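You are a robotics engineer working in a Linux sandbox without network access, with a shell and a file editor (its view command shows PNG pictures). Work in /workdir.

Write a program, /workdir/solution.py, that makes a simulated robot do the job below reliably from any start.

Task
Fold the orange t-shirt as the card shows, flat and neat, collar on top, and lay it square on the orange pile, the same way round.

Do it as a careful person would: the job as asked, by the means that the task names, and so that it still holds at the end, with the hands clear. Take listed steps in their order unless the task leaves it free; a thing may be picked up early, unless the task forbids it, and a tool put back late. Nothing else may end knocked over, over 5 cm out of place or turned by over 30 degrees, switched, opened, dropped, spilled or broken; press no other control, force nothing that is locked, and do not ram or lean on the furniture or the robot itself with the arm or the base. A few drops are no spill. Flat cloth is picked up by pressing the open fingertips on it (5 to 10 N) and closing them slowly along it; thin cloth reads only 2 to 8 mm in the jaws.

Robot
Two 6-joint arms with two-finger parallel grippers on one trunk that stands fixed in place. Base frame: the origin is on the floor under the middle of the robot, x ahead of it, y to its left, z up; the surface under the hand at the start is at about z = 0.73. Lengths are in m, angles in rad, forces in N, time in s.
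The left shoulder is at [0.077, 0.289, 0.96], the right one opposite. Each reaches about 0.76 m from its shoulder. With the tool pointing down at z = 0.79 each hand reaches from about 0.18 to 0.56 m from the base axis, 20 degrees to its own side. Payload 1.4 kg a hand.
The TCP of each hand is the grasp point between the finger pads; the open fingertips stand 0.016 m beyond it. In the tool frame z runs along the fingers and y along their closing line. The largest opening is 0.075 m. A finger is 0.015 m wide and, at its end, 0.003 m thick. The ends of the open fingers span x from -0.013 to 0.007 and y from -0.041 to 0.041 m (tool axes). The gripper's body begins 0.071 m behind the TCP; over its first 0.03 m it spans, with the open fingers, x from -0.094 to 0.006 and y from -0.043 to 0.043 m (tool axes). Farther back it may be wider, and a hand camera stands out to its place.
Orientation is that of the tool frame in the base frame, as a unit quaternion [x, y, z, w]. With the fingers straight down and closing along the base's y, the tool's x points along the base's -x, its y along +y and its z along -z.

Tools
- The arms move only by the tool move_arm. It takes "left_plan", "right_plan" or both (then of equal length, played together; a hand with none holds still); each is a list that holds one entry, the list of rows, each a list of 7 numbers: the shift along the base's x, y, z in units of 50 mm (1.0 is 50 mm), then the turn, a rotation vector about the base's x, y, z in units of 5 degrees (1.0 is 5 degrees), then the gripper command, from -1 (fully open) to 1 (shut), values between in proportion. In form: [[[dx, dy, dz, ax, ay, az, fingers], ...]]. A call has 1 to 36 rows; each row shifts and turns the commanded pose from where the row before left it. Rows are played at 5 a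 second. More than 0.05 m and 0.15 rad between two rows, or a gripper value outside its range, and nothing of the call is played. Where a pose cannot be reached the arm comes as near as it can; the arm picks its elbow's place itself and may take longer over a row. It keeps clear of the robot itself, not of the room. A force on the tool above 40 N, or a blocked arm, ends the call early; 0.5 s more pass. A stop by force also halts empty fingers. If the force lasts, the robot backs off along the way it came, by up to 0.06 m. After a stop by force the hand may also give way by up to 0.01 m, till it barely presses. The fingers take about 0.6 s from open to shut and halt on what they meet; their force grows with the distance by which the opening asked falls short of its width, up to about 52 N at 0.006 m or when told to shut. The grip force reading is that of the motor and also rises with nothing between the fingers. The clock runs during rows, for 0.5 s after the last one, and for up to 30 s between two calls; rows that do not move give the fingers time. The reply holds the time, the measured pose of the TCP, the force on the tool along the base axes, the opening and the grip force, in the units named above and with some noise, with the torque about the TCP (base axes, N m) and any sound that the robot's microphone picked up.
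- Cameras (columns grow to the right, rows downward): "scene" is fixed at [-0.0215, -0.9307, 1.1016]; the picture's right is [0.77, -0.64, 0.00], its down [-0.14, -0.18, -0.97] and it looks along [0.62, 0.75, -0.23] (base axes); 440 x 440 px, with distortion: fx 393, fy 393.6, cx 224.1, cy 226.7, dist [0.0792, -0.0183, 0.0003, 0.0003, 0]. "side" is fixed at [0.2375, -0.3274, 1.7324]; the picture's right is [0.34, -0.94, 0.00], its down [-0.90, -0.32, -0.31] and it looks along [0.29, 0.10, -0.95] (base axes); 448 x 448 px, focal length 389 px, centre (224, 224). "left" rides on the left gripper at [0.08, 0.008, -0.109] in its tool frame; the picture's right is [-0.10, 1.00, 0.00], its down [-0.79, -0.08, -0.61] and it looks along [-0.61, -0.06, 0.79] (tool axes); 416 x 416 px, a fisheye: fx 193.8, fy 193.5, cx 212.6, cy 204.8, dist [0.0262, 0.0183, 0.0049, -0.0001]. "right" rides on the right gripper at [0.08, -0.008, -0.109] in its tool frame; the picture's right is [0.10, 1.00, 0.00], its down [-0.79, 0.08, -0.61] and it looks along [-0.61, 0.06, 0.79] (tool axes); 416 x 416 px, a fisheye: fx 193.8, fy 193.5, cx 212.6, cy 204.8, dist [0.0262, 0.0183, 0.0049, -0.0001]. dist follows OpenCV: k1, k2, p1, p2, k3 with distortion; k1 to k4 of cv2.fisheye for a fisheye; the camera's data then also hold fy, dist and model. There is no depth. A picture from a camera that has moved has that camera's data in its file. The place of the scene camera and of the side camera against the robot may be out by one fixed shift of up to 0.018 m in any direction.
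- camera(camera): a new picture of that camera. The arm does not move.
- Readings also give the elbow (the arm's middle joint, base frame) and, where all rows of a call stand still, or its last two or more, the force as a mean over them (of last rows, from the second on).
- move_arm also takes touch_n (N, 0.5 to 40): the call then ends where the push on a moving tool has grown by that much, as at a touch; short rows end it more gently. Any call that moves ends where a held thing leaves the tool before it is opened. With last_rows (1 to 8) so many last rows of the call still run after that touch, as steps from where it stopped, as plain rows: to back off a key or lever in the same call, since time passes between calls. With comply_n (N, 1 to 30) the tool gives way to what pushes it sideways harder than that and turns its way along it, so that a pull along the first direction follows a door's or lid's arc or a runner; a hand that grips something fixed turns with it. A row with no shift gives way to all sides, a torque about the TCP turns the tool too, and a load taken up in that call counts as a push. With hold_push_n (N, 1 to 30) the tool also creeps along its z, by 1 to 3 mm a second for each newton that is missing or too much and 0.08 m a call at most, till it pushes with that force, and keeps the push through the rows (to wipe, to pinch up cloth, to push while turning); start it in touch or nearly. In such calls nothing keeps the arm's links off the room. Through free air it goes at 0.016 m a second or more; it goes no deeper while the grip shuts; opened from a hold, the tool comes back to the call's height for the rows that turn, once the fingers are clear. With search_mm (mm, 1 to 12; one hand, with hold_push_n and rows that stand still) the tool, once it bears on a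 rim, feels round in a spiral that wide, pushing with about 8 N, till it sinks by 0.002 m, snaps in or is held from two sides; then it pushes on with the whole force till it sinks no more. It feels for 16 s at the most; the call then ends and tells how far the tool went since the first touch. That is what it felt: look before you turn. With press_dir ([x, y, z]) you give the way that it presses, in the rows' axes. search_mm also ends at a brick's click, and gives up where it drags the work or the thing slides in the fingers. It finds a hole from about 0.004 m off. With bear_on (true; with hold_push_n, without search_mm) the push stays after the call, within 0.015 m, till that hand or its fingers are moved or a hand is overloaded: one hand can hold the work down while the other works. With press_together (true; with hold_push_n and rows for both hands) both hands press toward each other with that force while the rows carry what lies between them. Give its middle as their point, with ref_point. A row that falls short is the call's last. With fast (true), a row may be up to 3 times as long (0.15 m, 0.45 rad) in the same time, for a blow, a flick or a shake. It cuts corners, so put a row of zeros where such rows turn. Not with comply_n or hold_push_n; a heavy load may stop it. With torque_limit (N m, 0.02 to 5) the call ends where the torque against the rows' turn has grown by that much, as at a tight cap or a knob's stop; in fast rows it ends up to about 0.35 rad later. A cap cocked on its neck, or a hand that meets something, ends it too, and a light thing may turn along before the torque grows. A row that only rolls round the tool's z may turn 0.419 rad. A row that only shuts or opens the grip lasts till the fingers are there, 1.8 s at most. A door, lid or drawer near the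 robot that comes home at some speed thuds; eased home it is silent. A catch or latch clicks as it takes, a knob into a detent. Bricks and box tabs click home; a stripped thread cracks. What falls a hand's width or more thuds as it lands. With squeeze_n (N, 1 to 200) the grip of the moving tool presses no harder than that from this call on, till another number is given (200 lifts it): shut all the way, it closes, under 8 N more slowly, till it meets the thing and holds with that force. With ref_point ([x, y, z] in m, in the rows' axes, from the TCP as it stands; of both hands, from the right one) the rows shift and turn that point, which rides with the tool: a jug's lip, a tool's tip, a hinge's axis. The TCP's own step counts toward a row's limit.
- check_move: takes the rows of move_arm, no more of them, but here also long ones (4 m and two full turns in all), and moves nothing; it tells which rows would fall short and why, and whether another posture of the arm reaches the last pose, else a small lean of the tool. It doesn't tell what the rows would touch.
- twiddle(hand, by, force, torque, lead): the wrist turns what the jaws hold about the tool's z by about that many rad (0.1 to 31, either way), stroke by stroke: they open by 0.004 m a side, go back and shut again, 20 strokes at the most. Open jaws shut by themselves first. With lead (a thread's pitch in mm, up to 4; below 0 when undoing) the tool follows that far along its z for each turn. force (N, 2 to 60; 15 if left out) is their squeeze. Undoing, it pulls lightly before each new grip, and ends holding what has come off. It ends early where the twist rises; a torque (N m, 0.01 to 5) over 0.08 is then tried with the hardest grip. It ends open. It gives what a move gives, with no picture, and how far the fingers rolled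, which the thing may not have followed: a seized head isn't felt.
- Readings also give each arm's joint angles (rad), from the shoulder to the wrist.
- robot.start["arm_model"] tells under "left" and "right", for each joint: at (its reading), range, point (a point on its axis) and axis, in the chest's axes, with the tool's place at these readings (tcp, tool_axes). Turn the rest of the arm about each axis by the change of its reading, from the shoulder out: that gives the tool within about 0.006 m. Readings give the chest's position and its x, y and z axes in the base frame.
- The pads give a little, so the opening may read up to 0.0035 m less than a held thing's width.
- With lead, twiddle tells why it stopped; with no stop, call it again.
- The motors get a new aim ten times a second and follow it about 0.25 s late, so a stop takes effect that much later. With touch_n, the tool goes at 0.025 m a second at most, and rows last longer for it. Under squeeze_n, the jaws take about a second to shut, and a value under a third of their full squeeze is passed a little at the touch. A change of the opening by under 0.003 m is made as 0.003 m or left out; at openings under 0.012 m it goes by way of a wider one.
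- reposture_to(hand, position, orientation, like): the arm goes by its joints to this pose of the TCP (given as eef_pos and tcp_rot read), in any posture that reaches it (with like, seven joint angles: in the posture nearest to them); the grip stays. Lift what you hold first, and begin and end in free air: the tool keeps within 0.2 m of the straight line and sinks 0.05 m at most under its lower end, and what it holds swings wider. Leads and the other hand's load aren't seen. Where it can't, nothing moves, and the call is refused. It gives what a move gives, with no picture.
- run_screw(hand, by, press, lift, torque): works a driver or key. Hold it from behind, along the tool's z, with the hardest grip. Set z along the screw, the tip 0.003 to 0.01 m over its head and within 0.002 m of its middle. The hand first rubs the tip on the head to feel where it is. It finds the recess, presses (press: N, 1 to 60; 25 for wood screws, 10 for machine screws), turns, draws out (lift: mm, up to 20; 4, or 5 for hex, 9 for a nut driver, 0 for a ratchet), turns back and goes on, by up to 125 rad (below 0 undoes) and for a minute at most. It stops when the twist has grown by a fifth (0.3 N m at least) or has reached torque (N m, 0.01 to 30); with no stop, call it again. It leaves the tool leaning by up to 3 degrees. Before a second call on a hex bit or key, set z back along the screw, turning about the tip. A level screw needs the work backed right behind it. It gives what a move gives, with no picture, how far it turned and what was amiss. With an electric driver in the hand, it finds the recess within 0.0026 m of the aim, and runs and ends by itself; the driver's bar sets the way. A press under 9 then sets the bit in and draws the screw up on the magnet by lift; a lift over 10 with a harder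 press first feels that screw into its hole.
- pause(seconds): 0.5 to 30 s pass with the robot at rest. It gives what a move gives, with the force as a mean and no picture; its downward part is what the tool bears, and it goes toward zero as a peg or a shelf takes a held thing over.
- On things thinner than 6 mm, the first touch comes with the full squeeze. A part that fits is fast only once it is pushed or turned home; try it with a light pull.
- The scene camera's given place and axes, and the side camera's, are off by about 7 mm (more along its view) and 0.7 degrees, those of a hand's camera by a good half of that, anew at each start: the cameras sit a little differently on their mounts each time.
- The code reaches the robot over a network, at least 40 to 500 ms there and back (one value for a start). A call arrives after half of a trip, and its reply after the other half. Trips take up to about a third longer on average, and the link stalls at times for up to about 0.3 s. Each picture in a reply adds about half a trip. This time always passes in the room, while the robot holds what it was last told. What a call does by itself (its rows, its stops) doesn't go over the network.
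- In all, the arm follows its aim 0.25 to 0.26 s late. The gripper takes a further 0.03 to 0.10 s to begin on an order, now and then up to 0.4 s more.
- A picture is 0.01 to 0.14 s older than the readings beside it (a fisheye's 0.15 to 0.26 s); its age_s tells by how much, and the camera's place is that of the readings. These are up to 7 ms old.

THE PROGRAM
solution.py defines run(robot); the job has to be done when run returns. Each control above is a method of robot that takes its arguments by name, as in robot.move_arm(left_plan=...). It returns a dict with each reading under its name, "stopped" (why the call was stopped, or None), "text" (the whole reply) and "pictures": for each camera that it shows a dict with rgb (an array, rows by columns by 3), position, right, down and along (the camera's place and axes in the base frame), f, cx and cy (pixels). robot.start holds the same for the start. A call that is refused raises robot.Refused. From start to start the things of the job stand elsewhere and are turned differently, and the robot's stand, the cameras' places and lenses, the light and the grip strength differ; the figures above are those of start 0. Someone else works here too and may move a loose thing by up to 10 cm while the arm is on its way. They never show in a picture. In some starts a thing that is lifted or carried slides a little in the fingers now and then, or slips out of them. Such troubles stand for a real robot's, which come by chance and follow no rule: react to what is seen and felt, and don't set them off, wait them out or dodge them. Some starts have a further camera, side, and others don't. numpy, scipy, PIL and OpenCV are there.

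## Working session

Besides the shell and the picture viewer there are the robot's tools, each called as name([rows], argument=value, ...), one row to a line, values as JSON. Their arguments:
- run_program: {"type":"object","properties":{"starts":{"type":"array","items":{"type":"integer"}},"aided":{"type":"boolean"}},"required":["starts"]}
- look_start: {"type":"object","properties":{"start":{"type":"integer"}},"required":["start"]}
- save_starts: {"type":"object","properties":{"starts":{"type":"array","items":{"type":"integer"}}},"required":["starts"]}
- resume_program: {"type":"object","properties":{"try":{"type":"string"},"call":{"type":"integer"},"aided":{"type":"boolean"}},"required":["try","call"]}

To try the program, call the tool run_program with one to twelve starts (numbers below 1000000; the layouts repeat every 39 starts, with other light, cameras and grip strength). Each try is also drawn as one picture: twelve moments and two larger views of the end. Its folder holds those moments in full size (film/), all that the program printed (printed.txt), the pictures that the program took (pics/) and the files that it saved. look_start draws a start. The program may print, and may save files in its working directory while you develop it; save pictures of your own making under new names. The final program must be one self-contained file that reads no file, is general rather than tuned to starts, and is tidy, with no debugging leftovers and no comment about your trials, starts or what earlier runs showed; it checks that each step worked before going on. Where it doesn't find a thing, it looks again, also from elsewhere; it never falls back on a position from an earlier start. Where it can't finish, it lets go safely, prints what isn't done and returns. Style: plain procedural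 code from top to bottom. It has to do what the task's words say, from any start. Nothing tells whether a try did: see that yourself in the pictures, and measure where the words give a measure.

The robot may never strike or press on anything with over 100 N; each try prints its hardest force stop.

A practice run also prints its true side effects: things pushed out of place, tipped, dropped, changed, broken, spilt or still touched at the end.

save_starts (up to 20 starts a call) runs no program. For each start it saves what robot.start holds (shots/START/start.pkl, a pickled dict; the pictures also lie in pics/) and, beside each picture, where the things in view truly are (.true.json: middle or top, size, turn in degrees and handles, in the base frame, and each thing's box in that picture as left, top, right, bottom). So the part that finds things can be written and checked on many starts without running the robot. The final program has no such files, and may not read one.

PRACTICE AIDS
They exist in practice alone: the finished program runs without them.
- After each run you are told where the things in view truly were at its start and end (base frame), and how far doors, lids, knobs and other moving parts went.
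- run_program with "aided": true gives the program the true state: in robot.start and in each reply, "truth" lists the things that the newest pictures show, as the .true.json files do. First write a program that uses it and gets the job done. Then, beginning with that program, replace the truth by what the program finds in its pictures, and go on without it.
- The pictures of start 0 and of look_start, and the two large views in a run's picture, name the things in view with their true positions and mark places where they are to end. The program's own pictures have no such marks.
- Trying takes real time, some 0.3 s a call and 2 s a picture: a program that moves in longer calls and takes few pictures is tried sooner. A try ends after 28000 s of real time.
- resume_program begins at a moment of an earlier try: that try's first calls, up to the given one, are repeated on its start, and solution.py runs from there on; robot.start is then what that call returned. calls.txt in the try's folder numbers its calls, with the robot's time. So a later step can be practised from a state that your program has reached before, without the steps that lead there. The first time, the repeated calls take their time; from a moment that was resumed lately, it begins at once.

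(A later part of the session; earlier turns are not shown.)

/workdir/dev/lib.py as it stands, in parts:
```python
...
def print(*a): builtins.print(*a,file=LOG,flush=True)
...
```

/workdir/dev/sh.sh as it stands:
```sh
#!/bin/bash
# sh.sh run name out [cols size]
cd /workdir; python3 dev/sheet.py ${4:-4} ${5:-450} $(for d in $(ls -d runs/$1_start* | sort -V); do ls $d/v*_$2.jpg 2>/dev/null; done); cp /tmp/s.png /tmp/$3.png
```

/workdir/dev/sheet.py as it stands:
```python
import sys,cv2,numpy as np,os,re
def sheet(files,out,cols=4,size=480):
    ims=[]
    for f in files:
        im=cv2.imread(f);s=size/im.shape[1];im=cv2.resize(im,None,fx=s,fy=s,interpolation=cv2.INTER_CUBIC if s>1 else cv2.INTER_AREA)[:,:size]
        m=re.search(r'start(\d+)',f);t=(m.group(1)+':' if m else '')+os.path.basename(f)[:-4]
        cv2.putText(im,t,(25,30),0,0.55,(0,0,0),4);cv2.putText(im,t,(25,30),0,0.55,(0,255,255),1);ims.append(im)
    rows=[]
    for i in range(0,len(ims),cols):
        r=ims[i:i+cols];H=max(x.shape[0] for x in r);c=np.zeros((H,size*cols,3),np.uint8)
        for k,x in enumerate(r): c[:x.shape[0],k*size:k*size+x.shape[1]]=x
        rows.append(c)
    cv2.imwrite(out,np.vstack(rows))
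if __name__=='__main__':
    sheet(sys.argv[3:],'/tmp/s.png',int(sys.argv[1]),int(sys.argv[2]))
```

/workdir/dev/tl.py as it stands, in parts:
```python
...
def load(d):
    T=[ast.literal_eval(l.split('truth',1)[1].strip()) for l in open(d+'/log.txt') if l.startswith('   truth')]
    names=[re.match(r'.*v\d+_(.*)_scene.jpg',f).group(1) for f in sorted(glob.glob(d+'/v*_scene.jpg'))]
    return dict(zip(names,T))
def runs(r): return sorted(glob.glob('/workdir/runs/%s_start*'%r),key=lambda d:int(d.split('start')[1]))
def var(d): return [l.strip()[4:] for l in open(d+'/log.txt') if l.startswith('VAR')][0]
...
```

run_program(starts=[48,51,53,47,54,58,39,49], aided=true)

```text
start 48: the program ran to its end; ended at 80 s after 51 calls; force stops 0; side effects: none; picture: runs/015_start48/film.png
truly, at the start (base frame, m): orange t-shirt middle [0.434, 0.0, 0.732], its own corners (two of the hem, then the upper outer ends) [[0.174, 0.182, 0.732], [0.174, -0.182, 0.733], [0.561, -0.275, 0.733], [0.561, 0.274, 0.733]], the middle of its top edge [0.658, 0.0, 0.732], 100% lying open; folded orange t-shirt middle [0.391, -0.419, 0.761], turned -77.0 degrees; folded orange t-shirt middle [0.391, -0.409, 0.74], turned -80.0 degrees
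truly, at the end (base frame, m): orange t-shirt middle [0.56, 0.085, 0.734], its own corners (two of the hem, then the upper outer ends) [[0.432, 0.348, 0.732], [0.618, 0.335, 0.747], [0.526, -0.05, 0.737], [0.353, 0.0, 0.731]], the middle of its top edge [0.583, -0.134, 0.732], 76% lying open; small green beer bottle middle [0.467, 0.553, 0.8], turned 60.0 degrees; small brown beer bottle middle [0.38, 0.553, 0.8], turned -10.0 degrees; folded orange t-shirt middle [0.391, -0.419, 0.761], turned -77.0 degrees; small green beer bottle middle [0.467, 0.639, 0.8], turned 20.0 degrees; folded orange t-shirt middle [0.391, -0.409, 0.74], turned -80.0 degrees; small brown beer bottle middle [0.38, 0.639, 0.8], turned -50.0 degrees; folding card middle [0.728, -0.427, 0.863], turned -90.0 degrees

start 51: the program ran to its end; ended at 77 s after 51 calls; force stops 0; side effects: none; picture: runs/015_start51/film.png
truly, at the start (base frame, m): orange t-shirt middle [0.434, 0.0, 0.732], its own corners (two of the hem, then the upper outer ends) [[0.174, 0.182, 0.732], [0.174, -0.182, 0.733], [0.561, -0.275, 0.733], [0.561, 0.274, 0.733]], the middle of its top edge [0.658, 0.0, 0.732], 100% lying open; folded orange t-shirt middle [0.317, -0.372, 0.761], turned -89.0 degrees; folded orange t-shirt middle [0.314, -0.369, 0.74], turned -91.0 degrees; small brown beer bottle middle [0.38, 0.553, 0.8], turned -10.0 degrees; small green beer bottle middle [0.467, 0.553, 0.8], turned 60.0 degrees
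truly, at the end (base frame, m): orange t-shirt middle [0.56, 0.087, 0.735], its own corners (two of the hem, then the upper outer ends) [[0.421, 0.345, 0.732], [0.633, 0.34, 0.748], [0.526, -0.042, 0.741], [0.345, -0.019, 0.731]], the middle of its top edge [0.59, -0.131, 0.732], 76% lying open; small green beer bottle middle [0.467, 0.553, 0.8], turned 60.0 degrees; small brown beer bottle middle [0.38, 0.553, 0.8], turned -10.0 degrees; folded orange t-shirt middle [0.317, -0.372, 0.761], turned -89.0 degrees; small green beer bottle middle [0.467, 0.639, 0.8], turned 20.0 degrees; folded orange t-shirt middle [0.314, -0.369, 0.74], turned -91.0 degrees; small brown beer bottle middle [0.38, 0.639, 0.8], turned -50.0 degrees; folding card middle [0.721, -0.423, 0.863], turned -93.0 degrees

start 53: the program ran to its end; ended at 76 s after 50 calls; force stops 0; side effects: none; picture: runs/015_start53/film.png
truly, at the start (base frame, m): orange t-shirt middle [0.434, 0.0, 0.732], its own corners (two of the hem, then the upper outer ends) [[0.174, 0.182, 0.732], [0.174, -0.182, 0.733], [0.561, -0.275, 0.733], [0.561, 0.274, 0.733]], the middle of its top edge [0.658, 0.0, 0.732], 100% lying open; folded orange t-shirt middle [0.33, -0.386, 0.761], turned -75.0 degrees; folded orange t-shirt middle [0.329, -0.377, 0.74], turned -77.0 degrees; small brown beer bottle middle [0.38, 0.553, 0.8], turned -10.0 degrees; small green beer bottle middle [0.467, 0.553, 0.8], turned 60.0 degrees
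truly, at the end (base frame, m): orange t-shirt middle [0.562, 0.091, 0.735], its own corners (two of the hem, then the upper outer ends) [[0.442, 0.357, 0.732], [0.616, 0.342, 0.745], [0.522, -0.044, 0.737], [0.36, -0.008, 0.731]], the middle of its top edge [0.581, -0.127, 0.732], 73% lying open; small green beer bottle middle [0.467, 0.553, 0.8], turned 60.0 degrees; small brown beer bottle middle [0.38, 0.553, 0.8], turned -10.0 degrees; folded orange t-shirt middle [0.33, -0.386, 0.761], turned -75.0 degrees; small green beer bottle middle [0.467, 0.639, 0.8], turned 20.0 degrees; folded orange t-shirt middle [0.329, -0.377, 0.74], turned -77.0 degrees; small brown beer bottle middle [0.38, 0.639, 0.8], turned -50.0 degrees; folding card middle [0.714, -0.42, 0.863], turned -89.0 degrees

start 47: the program ran to its end; ended at 74 s after 51 calls; force stops 0; side effects: none; picture: runs/015_start47/film.png
truly, at the start (base frame, m): orange t-shirt middle [0.484, 0.05, 0.732], its own corners (two of the hem, then the upper outer ends) [[0.224, 0.232, 0.732], [0.224, -0.132, 0.733], [0.611, -0.225, 0.733], [0.611, 0.324, 0.733]], the middle of its top edge [0.708, 0.05, 0.732], 100% lying open; folded orange t-shirt middle [0.394, -0.347, 0.761], turned -75.0 degrees; folded orange t-shirt middle [0.393, -0.338, 0.74], turned -78.0 degrees
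truly, at the end (base frame, m): orange t-shirt middle [0.555, 0.137, 0.734], its own corners (two of the hem, then the upper outer ends) [[0.415, 0.396, 0.732], [0.613, 0.392, 0.748], [0.517, 0.003, 0.738], [0.324, 0.015, 0.733]], the middle of its top edge [0.59, -0.083, 0.732], 74% lying open; small green beer bottle middle [0.517, 0.603, 0.8], turned 60.0 degrees; small brown beer bottle middle [0.43, 0.603, 0.8], turned -10.0 degrees; folded orange t-shirt middle [0.394, -0.347, 0.761], turned -75.0 degrees; folded orange t-shirt middle [0.393, -0.338, 0.74], turned -78.0 degrees; small green beer bottle middle [0.517, 0.689, 0.8], turned 20.0 degrees; small brown beer bottle middle [0.43, 0.689, 0.8], turned -50.0 degrees

start 54: the program ran to its end; ended at 69 s after 52 calls; force stops 0; side effects: none; picture: runs/015_start54/film.png
truly, at the start (base frame, m): orange t-shirt middle [0.434, 0.0, 0.732], its own corners (two of the hem, then the upper outer ends) [[0.174, 0.182, 0.732], [0.174, -0.182, 0.733], [0.561, -0.275, 0.733], [0.561, 0.274, 0.733]], the middle of its top edge [0.658, 0.0, 0.732], 100% lying open; folded orange t-shirt middle [0.317, -0.371, 0.761], turned -85.0 degrees; folded orange t-shirt middle [0.317, -0.365, 0.74], turned -88.0 degrees; small brown beer bottle middle [0.38, 0.553, 0.8], turned -10.0 degrees; small green beer bottle middle [0.467, 0.553, 0.8], turned 60.0 degrees
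truly, at the end (base frame, m): orange t-shirt middle [0.563, 0.089, 0.735], its own corners (two of the hem, then the upper outer ends) [[0.436, 0.354, 0.732], [0.634, 0.34, 0.737], [0.526, -0.044, 0.739], [0.34, -0.002, 0.731]], the middle of its top edge [0.583, -0.132, 0.732], 76% lying open; small green beer bottle middle [0.467, 0.553, 0.8], turned 60.0 degrees; small brown beer bottle middle [0.38, 0.553, 0.8], turned -10.0 degrees; folded orange t-shirt middle [0.317, -0.371, 0.761], turned -85.0 degrees; folded orange t-shirt middle [0.317, -0.365, 0.74], turned -88.0 degrees; small green beer bottle middle [0.467, 0.639, 0.8], turned 20.0 degrees; small brown beer bottle middle [0.38, 0.639, 0.8], turned -50.0 degrees; folding card middle [0.73, -0.429, 0.863], turned -92.0 degrees

start 58: the program ran to its end; ended at 69 s after 51 calls; force stops 0; side effects: none; picture: runs/015_start58/film.png
truly, at the start (base frame, m): orange t-shirt middle [0.434, 0.0, 0.732], its own corners (two of the hem, then the upper outer ends) [[0.174, 0.182, 0.732], [0.174, -0.182, 0.733], [0.561, -0.275, 0.733], [0.561, 0.274, 0.733]], the middle of its top edge [0.658, 0.0, 0.732], 100% lying open; folded orange t-shirt middle [0.347, -0.402, 0.761], turned -91.0 degrees; folded orange t-shirt middle [0.345, -0.399, 0.74], turned -93.0 degrees; small brown beer bottle middle [0.38, 0.553, 0.8], turned -10.0 degrees; small green beer bottle middle [0.467, 0.553, 0.8], turned 60.0 degrees
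truly, at the end (base frame, m): orange t-shirt middle [0.56, 0.091, 0.735], its own corners (two of the hem, then the upper outer ends) [[0.432, 0.354, 0.732], [0.624, 0.344, 0.738], [0.527, -0.042, 0.738], [0.338, -0.011, 0.731]], the middle of its top edge [0.584, -0.127, 0.732], 76% lying open; small green beer bottle middle [0.467, 0.553, 0.8], turned 60.0 degrees; small brown beer bottle middle [0.38, 0.553, 0.8], turned -10.0 degrees; small green beer bottle middle [0.467, 0.639, 0.8], turned 20.0 degrees; folded orange t-shirt middle [0.347, -0.402, 0.761], turned -91.0 degrees; small brown beer bottle middle [0.38, 0.639, 0.8], turned -50.0 degrees; folded orange t-shirt middle [0.345, -0.399, 0.74], turned -93.0 degrees; folding card middle [0.718, -0.424, 0.863], turned -88.0 degrees

start 39: the program ran to its end; ended at 69 s after 51 calls; force stops 0; side effects: none; picture: runs/015_start39/film.png
truly, at the start (base frame, m): orange t-shirt middle [0.484, -0.05, 0.732], its own corners (two of the hem, then the upper outer ends) [[0.224, 0.132, 0.732], [0.224, -0.232, 0.733], [0.611, -0.325, 0.733], [0.611, 0.224, 0.733]], the middle of its top edge [0.708, -0.05, 0.732], 100% lying open; folded orange t-shirt middle [0.345, -0.417, 0.761], turned -88.0 degrees; folded orange t-shirt middle [0.342, -0.413, 0.74], turned -91.0 degrees
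truly, at the end (base frame, m): orange t-shirt middle [0.562, 0.037, 0.735], its own corners (two of the hem, then the upper outer ends) [[0.433, 0.301, 0.732], [0.617, 0.287, 0.743], [0.522, -0.095, 0.735], [0.341, -0.066, 0.732]], the middle of its top edge [0.587, -0.182, 0.732], 75% lying open; small green beer bottle middle [0.517, 0.503, 0.8], turned 60.0 degrees; small brown beer bottle middle [0.43, 0.503, 0.8], turned -10.0 degrees; folded orange t-shirt middle [0.345, -0.417, 0.761], turned -88.0 degrees; folded orange t-shirt middle [0.342, -0.413, 0.74], turned -91.0 degrees; small green beer bottle middle [0.517, 0.589, 0.8], turned 20.0 degrees; small brown beer bottle middle [0.43, 0.589, 0.8], turned -50.0 degrees; folding card middle [0.782, -0.447, 0.863], turned -92.0 degrees

start 49: the program ran to its end; ended at 91 s after 51 calls; force stops 0; side effects: none; picture: runs/015_start49/film.png
truly, at the start (base frame, m): orange t-shirt middle [0.484, -0.1, 0.732], its own corners (two of the hem, then the upper outer ends) [[0.224, 0.082, 0.732], [0.224, -0.282, 0.733], [0.611, -0.375, 0.733], [0.611, 0.174, 0.733]], the middle of its top edge [0.708, -0.1, 0.732], 100% lying open; folded orange t-shirt middle [0.381, -0.475, 0.761], turned -82.0 degrees; folded orange t-shirt middle [0.381, -0.466, 0.74], turned -85.0 degrees
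truly, at the end (base frame, m): orange t-shirt middle [0.562, -0.015, 0.734], its own corners (two of the hem, then the upper outer ends) [[0.431, 0.247, 0.732], [0.618, 0.236, 0.747], [0.528, -0.148, 0.738], [0.347, -0.107, 0.731]], the middle of its top edge [0.587, -0.235, 0.732], 75% lying open; small green beer bottle middle [0.517, 0.453, 0.8], turned 60.0 degrees; small brown beer bottle middle [0.43, 0.453, 0.8], turned -10.0 degrees; folded orange t-shirt middle [0.381, -0.475, 0.761], turned -82.0 degrees; folded orange t-shirt middle [0.381, -0.466, 0.74], turned -85.0 degrees; small green beer bottle middle [0.517, 0.539, 0.8], turned 20.0 degrees; small brown beer bottle middle [0.43, 0.539, 0.8], turned -50.0 degrees; folding card middle [0.76, -0.518, 0.863], turned -91.0 degrees
```

```bash
cd /workdir; ls -ld --time-style=full-iso runs/01[45]_start{9,48}/{log.txt,solution.py} 2>/dev/null
```

```text
-rw-r--r-- 1 agent agent 20328 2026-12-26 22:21:25.443650307 +0000 runs/014_start9/log.txt
-rw-r--r-- 1 agent agent 45458 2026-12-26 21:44:54.331449793 +0000 runs/014_start9/solution.py
-rw-r--r-- 1 agent agent  6424 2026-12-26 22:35:55.769727972 +0000 runs/015_start48/log.txt
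-rw-r--r-- 1 agent agent 45458 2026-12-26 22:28:30.820475510 +0000 runs/015_start48/solution.py
```

```bash
cd /workdir && python3 - <<'E'
import sys,glob,re;sys.path.insert(0,'dev')
from tl import *;import sheet,cv2
D=runs('014')+runs('015');D.sort(key=lambda d:var(d)[:6])
for d in D:
    T=load(d);print(d[-11:],var(d)[:6],'centre x',[int(T['swing%d'%k]['centre'][0]*1000) for k in range(6)],'low',[ (int(c[0]*1000),int(c[2]*1000)) for c in [min(T['swing%d'%k]['own_corners'],key=lambda c:c[2]) for k in range(6)]])
G={}
for d in D: G.setdefault(var(d)[:6],[]).append(glob.glob(d+'/v*flipped.jpg')[0])
print({k:len(v) for k,v in G.items()})
sheet.sheet(sum([v for v in G.values()],[]),'/tmp/a.png',5,360)
E
```

```text
/014_start3 flip 0 centre x [264, 264, 259, 261, 262, 261] low [(301, 799), (312, 801), (284, 797), (296, 799), (301, 799), (294, 798)]
/014_start9 flip 0 centre x [261, 260, 258, 259, 260, 260] low [(305, 796), (294, 794), (291, 793), (295, 794), (298, 794), (297, 794)]
014_start15 flip 0 centre x [258, 258, 258, 259, 259, 259] low [(296, 792), (296, 792), (296, 792), (297, 792), (297, 792), (298, 792)]
015_start47 flip 0 centre x [258, 262, 262, 259, 257, 257] low [(279, 793), (299, 794), (304, 795), (293, 793), (283, 792), (279, 792)]
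015_start49 flip 0 centre x [264, 262, 261, 261, 262, 261] low [(308, 797), (303, 796), (294, 795), (299, 796), (303, 796), (299, 796)]
014_start11 flip 1 centre x [256, 255, 256, 256, 256, 256] low [(283, 777), (278, 777), (280, 777), (282, 777), (281, 777), (281, 777)]
014_start12 flip 1 centre x [253, 256, 256, 255, 256, 256] low [(289, 773), (296, 773), (296, 773), (292, 773), (295, 773), (295, 773)]
014_start19 flip 1 centre x [254, 255, 255, 255, 255, 255] low [(292, 777), (294, 777), (295, 777), (292, 777), (294, 777), (294, 777)]
015_start48 flip 1 centre x [250, 253, 254, 252, 252, 253] low [(287, 780), (292, 780), (303, 782), (292, 780), (292, 780), (298, 781)]
015_start54 flip 1 centre x [255, 253, 253, 254, 256, 257] low [(280, 777), (277, 777), (278, 777), (284, 777), (290, 778), (296, 779)]
/014_start0 flip 2 centre x [256, 258, 256, 256, 257, 257] low [(288, 769), (300, 770), (295, 769), (289, 769), (295, 770), (295, 770)]
/014_start1 flip 2 centre x [250, 250, 250, 250, 251, 251] low [(278, 781), (278, 781), (279, 781), (280, 781), (283, 781), (283, 781)]
014_start14 flip 2 centre x [253, 252, 252, 252, 253, 253] low [(291, 777), (290, 776), (285, 776), (284, 776), (285, 776), (287, 776)]
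015_start51 flip 2 centre x [251, 252, 254, 256, 255, 254] low [(289, 781), (288, 780), (296, 781), (304, 782), (304, 782), (299, 782)]
015_start58 flip 2 centre x [255, 254, 255, 255, 255, 255] low [(292, 778), (294, 778), (296, 778), (296, 778), (295, 778), (294, 778)]
/014_start8 flip 3 centre x [250, 252, 250, 251, 251, 251] low [(280, 778), (292, 779), (280, 778), (286, 778), (285, 778), (284, 778)]
014_start10 flip 3 centre x [254, 254, 254, 254, 254, 255] low [(295, 789), (292, 789), (289, 789), (290, 788), (292, 789), (294, 789)]
014_start16 flip 3 centre x [254, 258, 256, 256, 257, 256] low [(290, 779), (305, 780), (297, 780), (296, 780), (301, 780), (297, 780)]
015_start39 flip 3 centre x [255, 254, 255, 255, 256, 257] low [(286, 776), (284, 776), (284, 776), (287, 776), (291, 777), (294, 777)]
015_start53 flip 3 centre x [252, 254, 254, 253, 253, 254] low [(276, 780), (291, 781), (293, 782), (283, 780), (285, 781), (289, 781)]
{'flip 0': 5, 'flip 1': 5, 'flip 2': 5, 'flip 3': 5}
```

View /tmp/a.png

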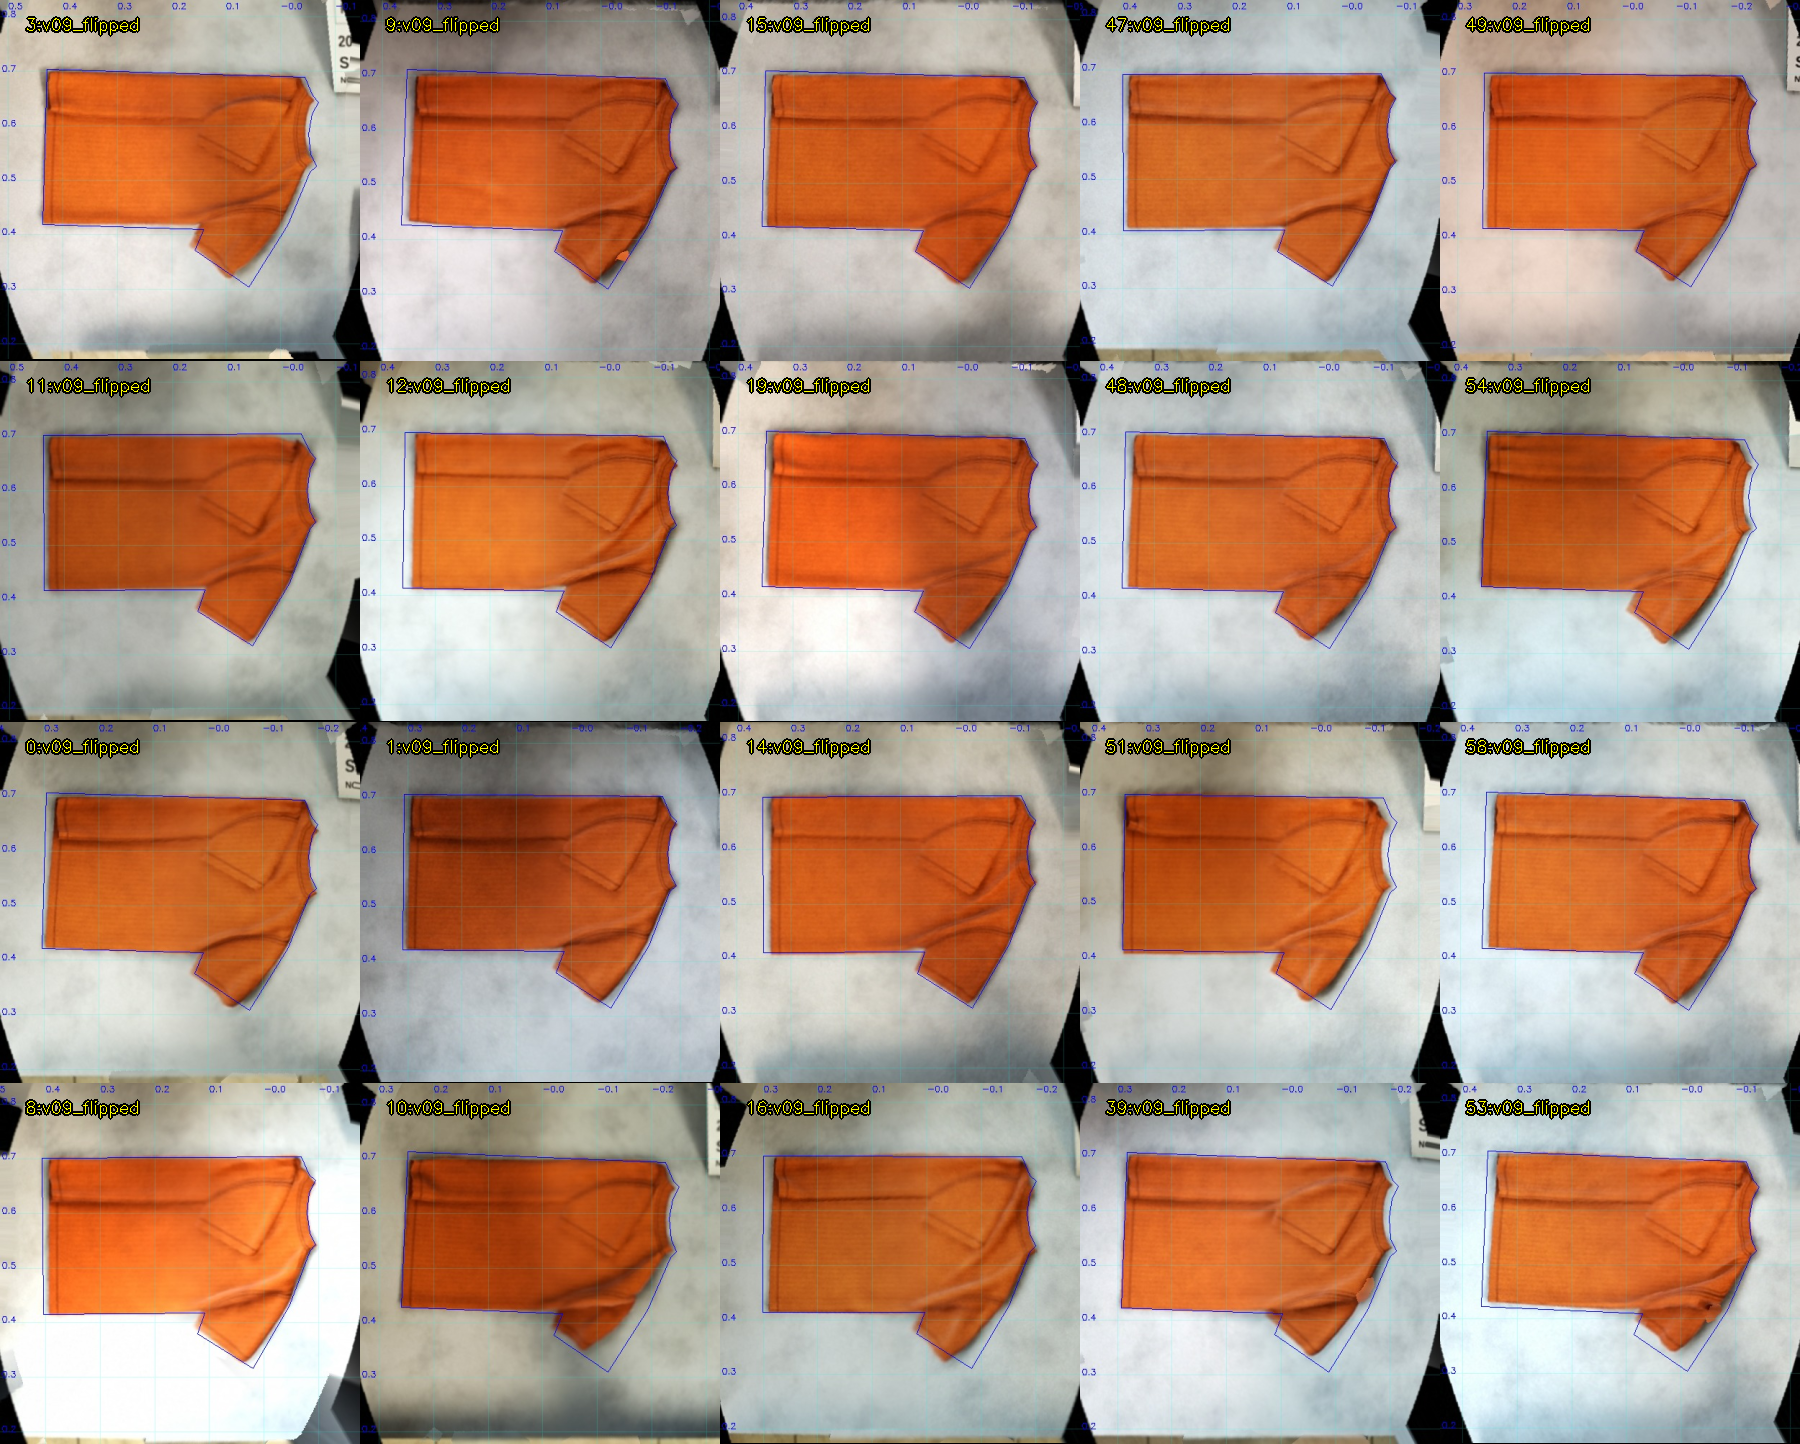

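```bash
cd /workdir && dev/sh.sh 014 sides a 4 400; dev/sh.sh 014 round b 4 400; for n in 0 1 3 8 9 10 11 12 14 15 16 19; do echo "$n $(grep -h VAR runs/014_start$n/log.txt)"; grep -h -E "^(MID|MISSED|STROKE)" runs/014_start$n/log.txt | tr '\n' ';'; grep -h HELD runs/014_start$n/log.txt | tail -1; done
```

```text
0 VAR flip 2 hem 0.03 -0.006 leans (29, 27) release 0.02 0.797 25 len 0.234 -0.008 0.056
MID 0 0.100 -0.110 -0.125 e -0.005 skew 0.008 us -0.128;STROKE 0.79 0.04 0.13;HELD [('left', 0.0062, 26.4), ('right', 0.0065, 29.5)]
1 VAR flip 2 hem 0.022 -0.002 leans (29, 27) release 0.035 0.792 8 len 0.234 -0.008 0.056
MID 0 0.099 -0.104 -0.117 e -0.003 skew 0.008 us -0.128;MID 1 0.092 -0.109 -0.124 e -0.008 skew 0.010 us -0.135;MID 2 0.096 -0.107 -0.123 e -0.006 skew 0.017 us -0.137;STROKE 0.79 0.04 0.13;HELD [('left', 0.0043, 52.8), ('right', 0.0054, 52.5)]
3 VAR flip 0 hem 0.03 -0.01 leans (29, 27) release 0.035 0.792 25 len 0.234 -0.008 0.056
MISSED O 0;MID 0 0.106 -0.085 -0.092 e 0.010 skew 0.008 us -0.128;MID 1 0.117 -0.087 -0.091 e 0.015 skew -0.000 us -0.150;MID 2 0.124 -0.094 -0.089 e 0.018 skew -0.012 us -0.150;STROKE 0.781 0.06 0.075;HELD [('left', 0.0041, 50.1), ('right', 0.0022, 7.7)]
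8 VAR flip 3 hem 0.03 -0.006 leans (40, 16) release 0.035 0.792 25 len 0.227 -0.01 0.05
MID 0 0.106 -0.113 -0.131 e -0.007 skew 0.018 us -0.128;MID 1 nan -0.089 -0.130 e nan skew 0.024 us -0.124;STROKE 0.781 0.06 0.075;HELD [('left', 0.0041, 55.2), ('right', 0.0032, 49.1)]
9 VAR flip 0 hem 0.03 -0.006 leans (29, 27) release 0.02 0.797 25 len 0.227 -0.01 0.05
MID 0 nan -0.099 -0.104 e nan skew 0.008 us -0.128;MID 1 nan -0.100 -0.128 e nan skew 0.008 us -0.145;STROKE 0.781 0.06 0.075;HELD [('left', 0.0033, 49.5), ('right', 0.0033, 37.4)]
10 VAR flip 3 hem 0.022 -0.002 leans (40, 16) release 0.02 0.797 25 len 0.234 -0.008 0.056
MID 0 0.061 -0.077 -0.126 e -0.008 skew 0.018 us -0.128;MID 1 0.063 -0.074 -0.126 e -0.006 skew 0.024 us -0.128;STROKE 0.781 0.06 0.075;HELD [('left', 0.004, 12.3), ('right', 0.0076, 28.1)]
11 VAR flip 1 hem 0.03 -0.006 leans (40, 16) release 0.035 0.792 25 len 0.234 -0.008 0.056
MID 0 nan -0.107 -0.118 e nan skew 0.018 us -0.128;STROKE 0.79 0.04 0.13;HELD [('left', 0.0051, 54.7), ('right', 0.0085, 26.9)]
12 VAR flip 1 hem 0.022 -0.002 leans (40, 16) release 0.02 0.797 25 len 0.227 -0.01 0.05
MID 0 0.112 -0.097 -0.133 e 0.008 skew 0.018 us -0.128;MID 1 0.115 -0.101 -0.133 e 0.009 skew 0.012 us -0.122;MID 2 0.112 -0.103 -0.134 e 0.006 skew 0.005 us -0.117;STROKE 0.79 0.04 0.13;HELD [('left', 0.0041, 51.1), ('right', 0.0032, 34.0)]
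14 VAR flip 2 hem 0.03 -0.01 leans (29, 27) release 0.035 0.792 25 len 0.227 -0.01 0.05
MID 0 0.115 -0.093 -0.144 e 0.011 skew 0.008 us -0.128;MID 1 0.114 -0.098 -0.145 e 0.008 skew -0.001 us -0.113;MID 2 0.117 -0.105 -0.150 e 0.011 skew -0.007 us -0.110;STROKE 0.79 0.04 0.13;HELD [('left', 0.0028, 45.1), ('right', 0.0028, 12.4)]
15 VAR flip 0 hem 0.022 -0.002 leans (29, 27) release 0.035 0.792 8 len 0.227 -0.01 0.05
MISSED O 0;MID 0 0.098 -0.084 -0.095 e 0.007 skew 0.008 us -0.128;MID 1 0.105 -0.089 -0.095 e 0.008 skew 0.002 us -0.150;MID 2 0.103 -0.093 -0.092 e 0.005 skew -0.004 us -0.150;STROKE 0.781 0.06 0.075;HELD [('left', 0.0064, 26.1), ('right', 0.0026, 22.6)]
16 VAR flip 3 hem 0.03 -0.01 leans (40, 16) release 0.035 0.792 8 len 0.234 -0.008 0.056
MID 0 0.107 -0.095 -0.115 e 0.006 skew 0.018 us -0.128;MID 1 0.104 -0.104 -0.122 e 0.000 skew 0.013 us -0.137;STROKE 0.781 0.06 0.075;HELD [('left', 0.0044, 60.3), ('right', 0.0061, 27.9)]
19 VAR flip 1 hem 0.03 -0.01 leans (40, 16) release 0.035 0.792 8 len 0.227 -0.01 0.05
MID 0 0.109 -0.103 -0.119 e 0.003 skew 0.018 us -0.128;STROKE 0.79 0.04 0.13;HELD [('left', 0.0038, 15.1), ('right', 0.0055, 33.5)]
```

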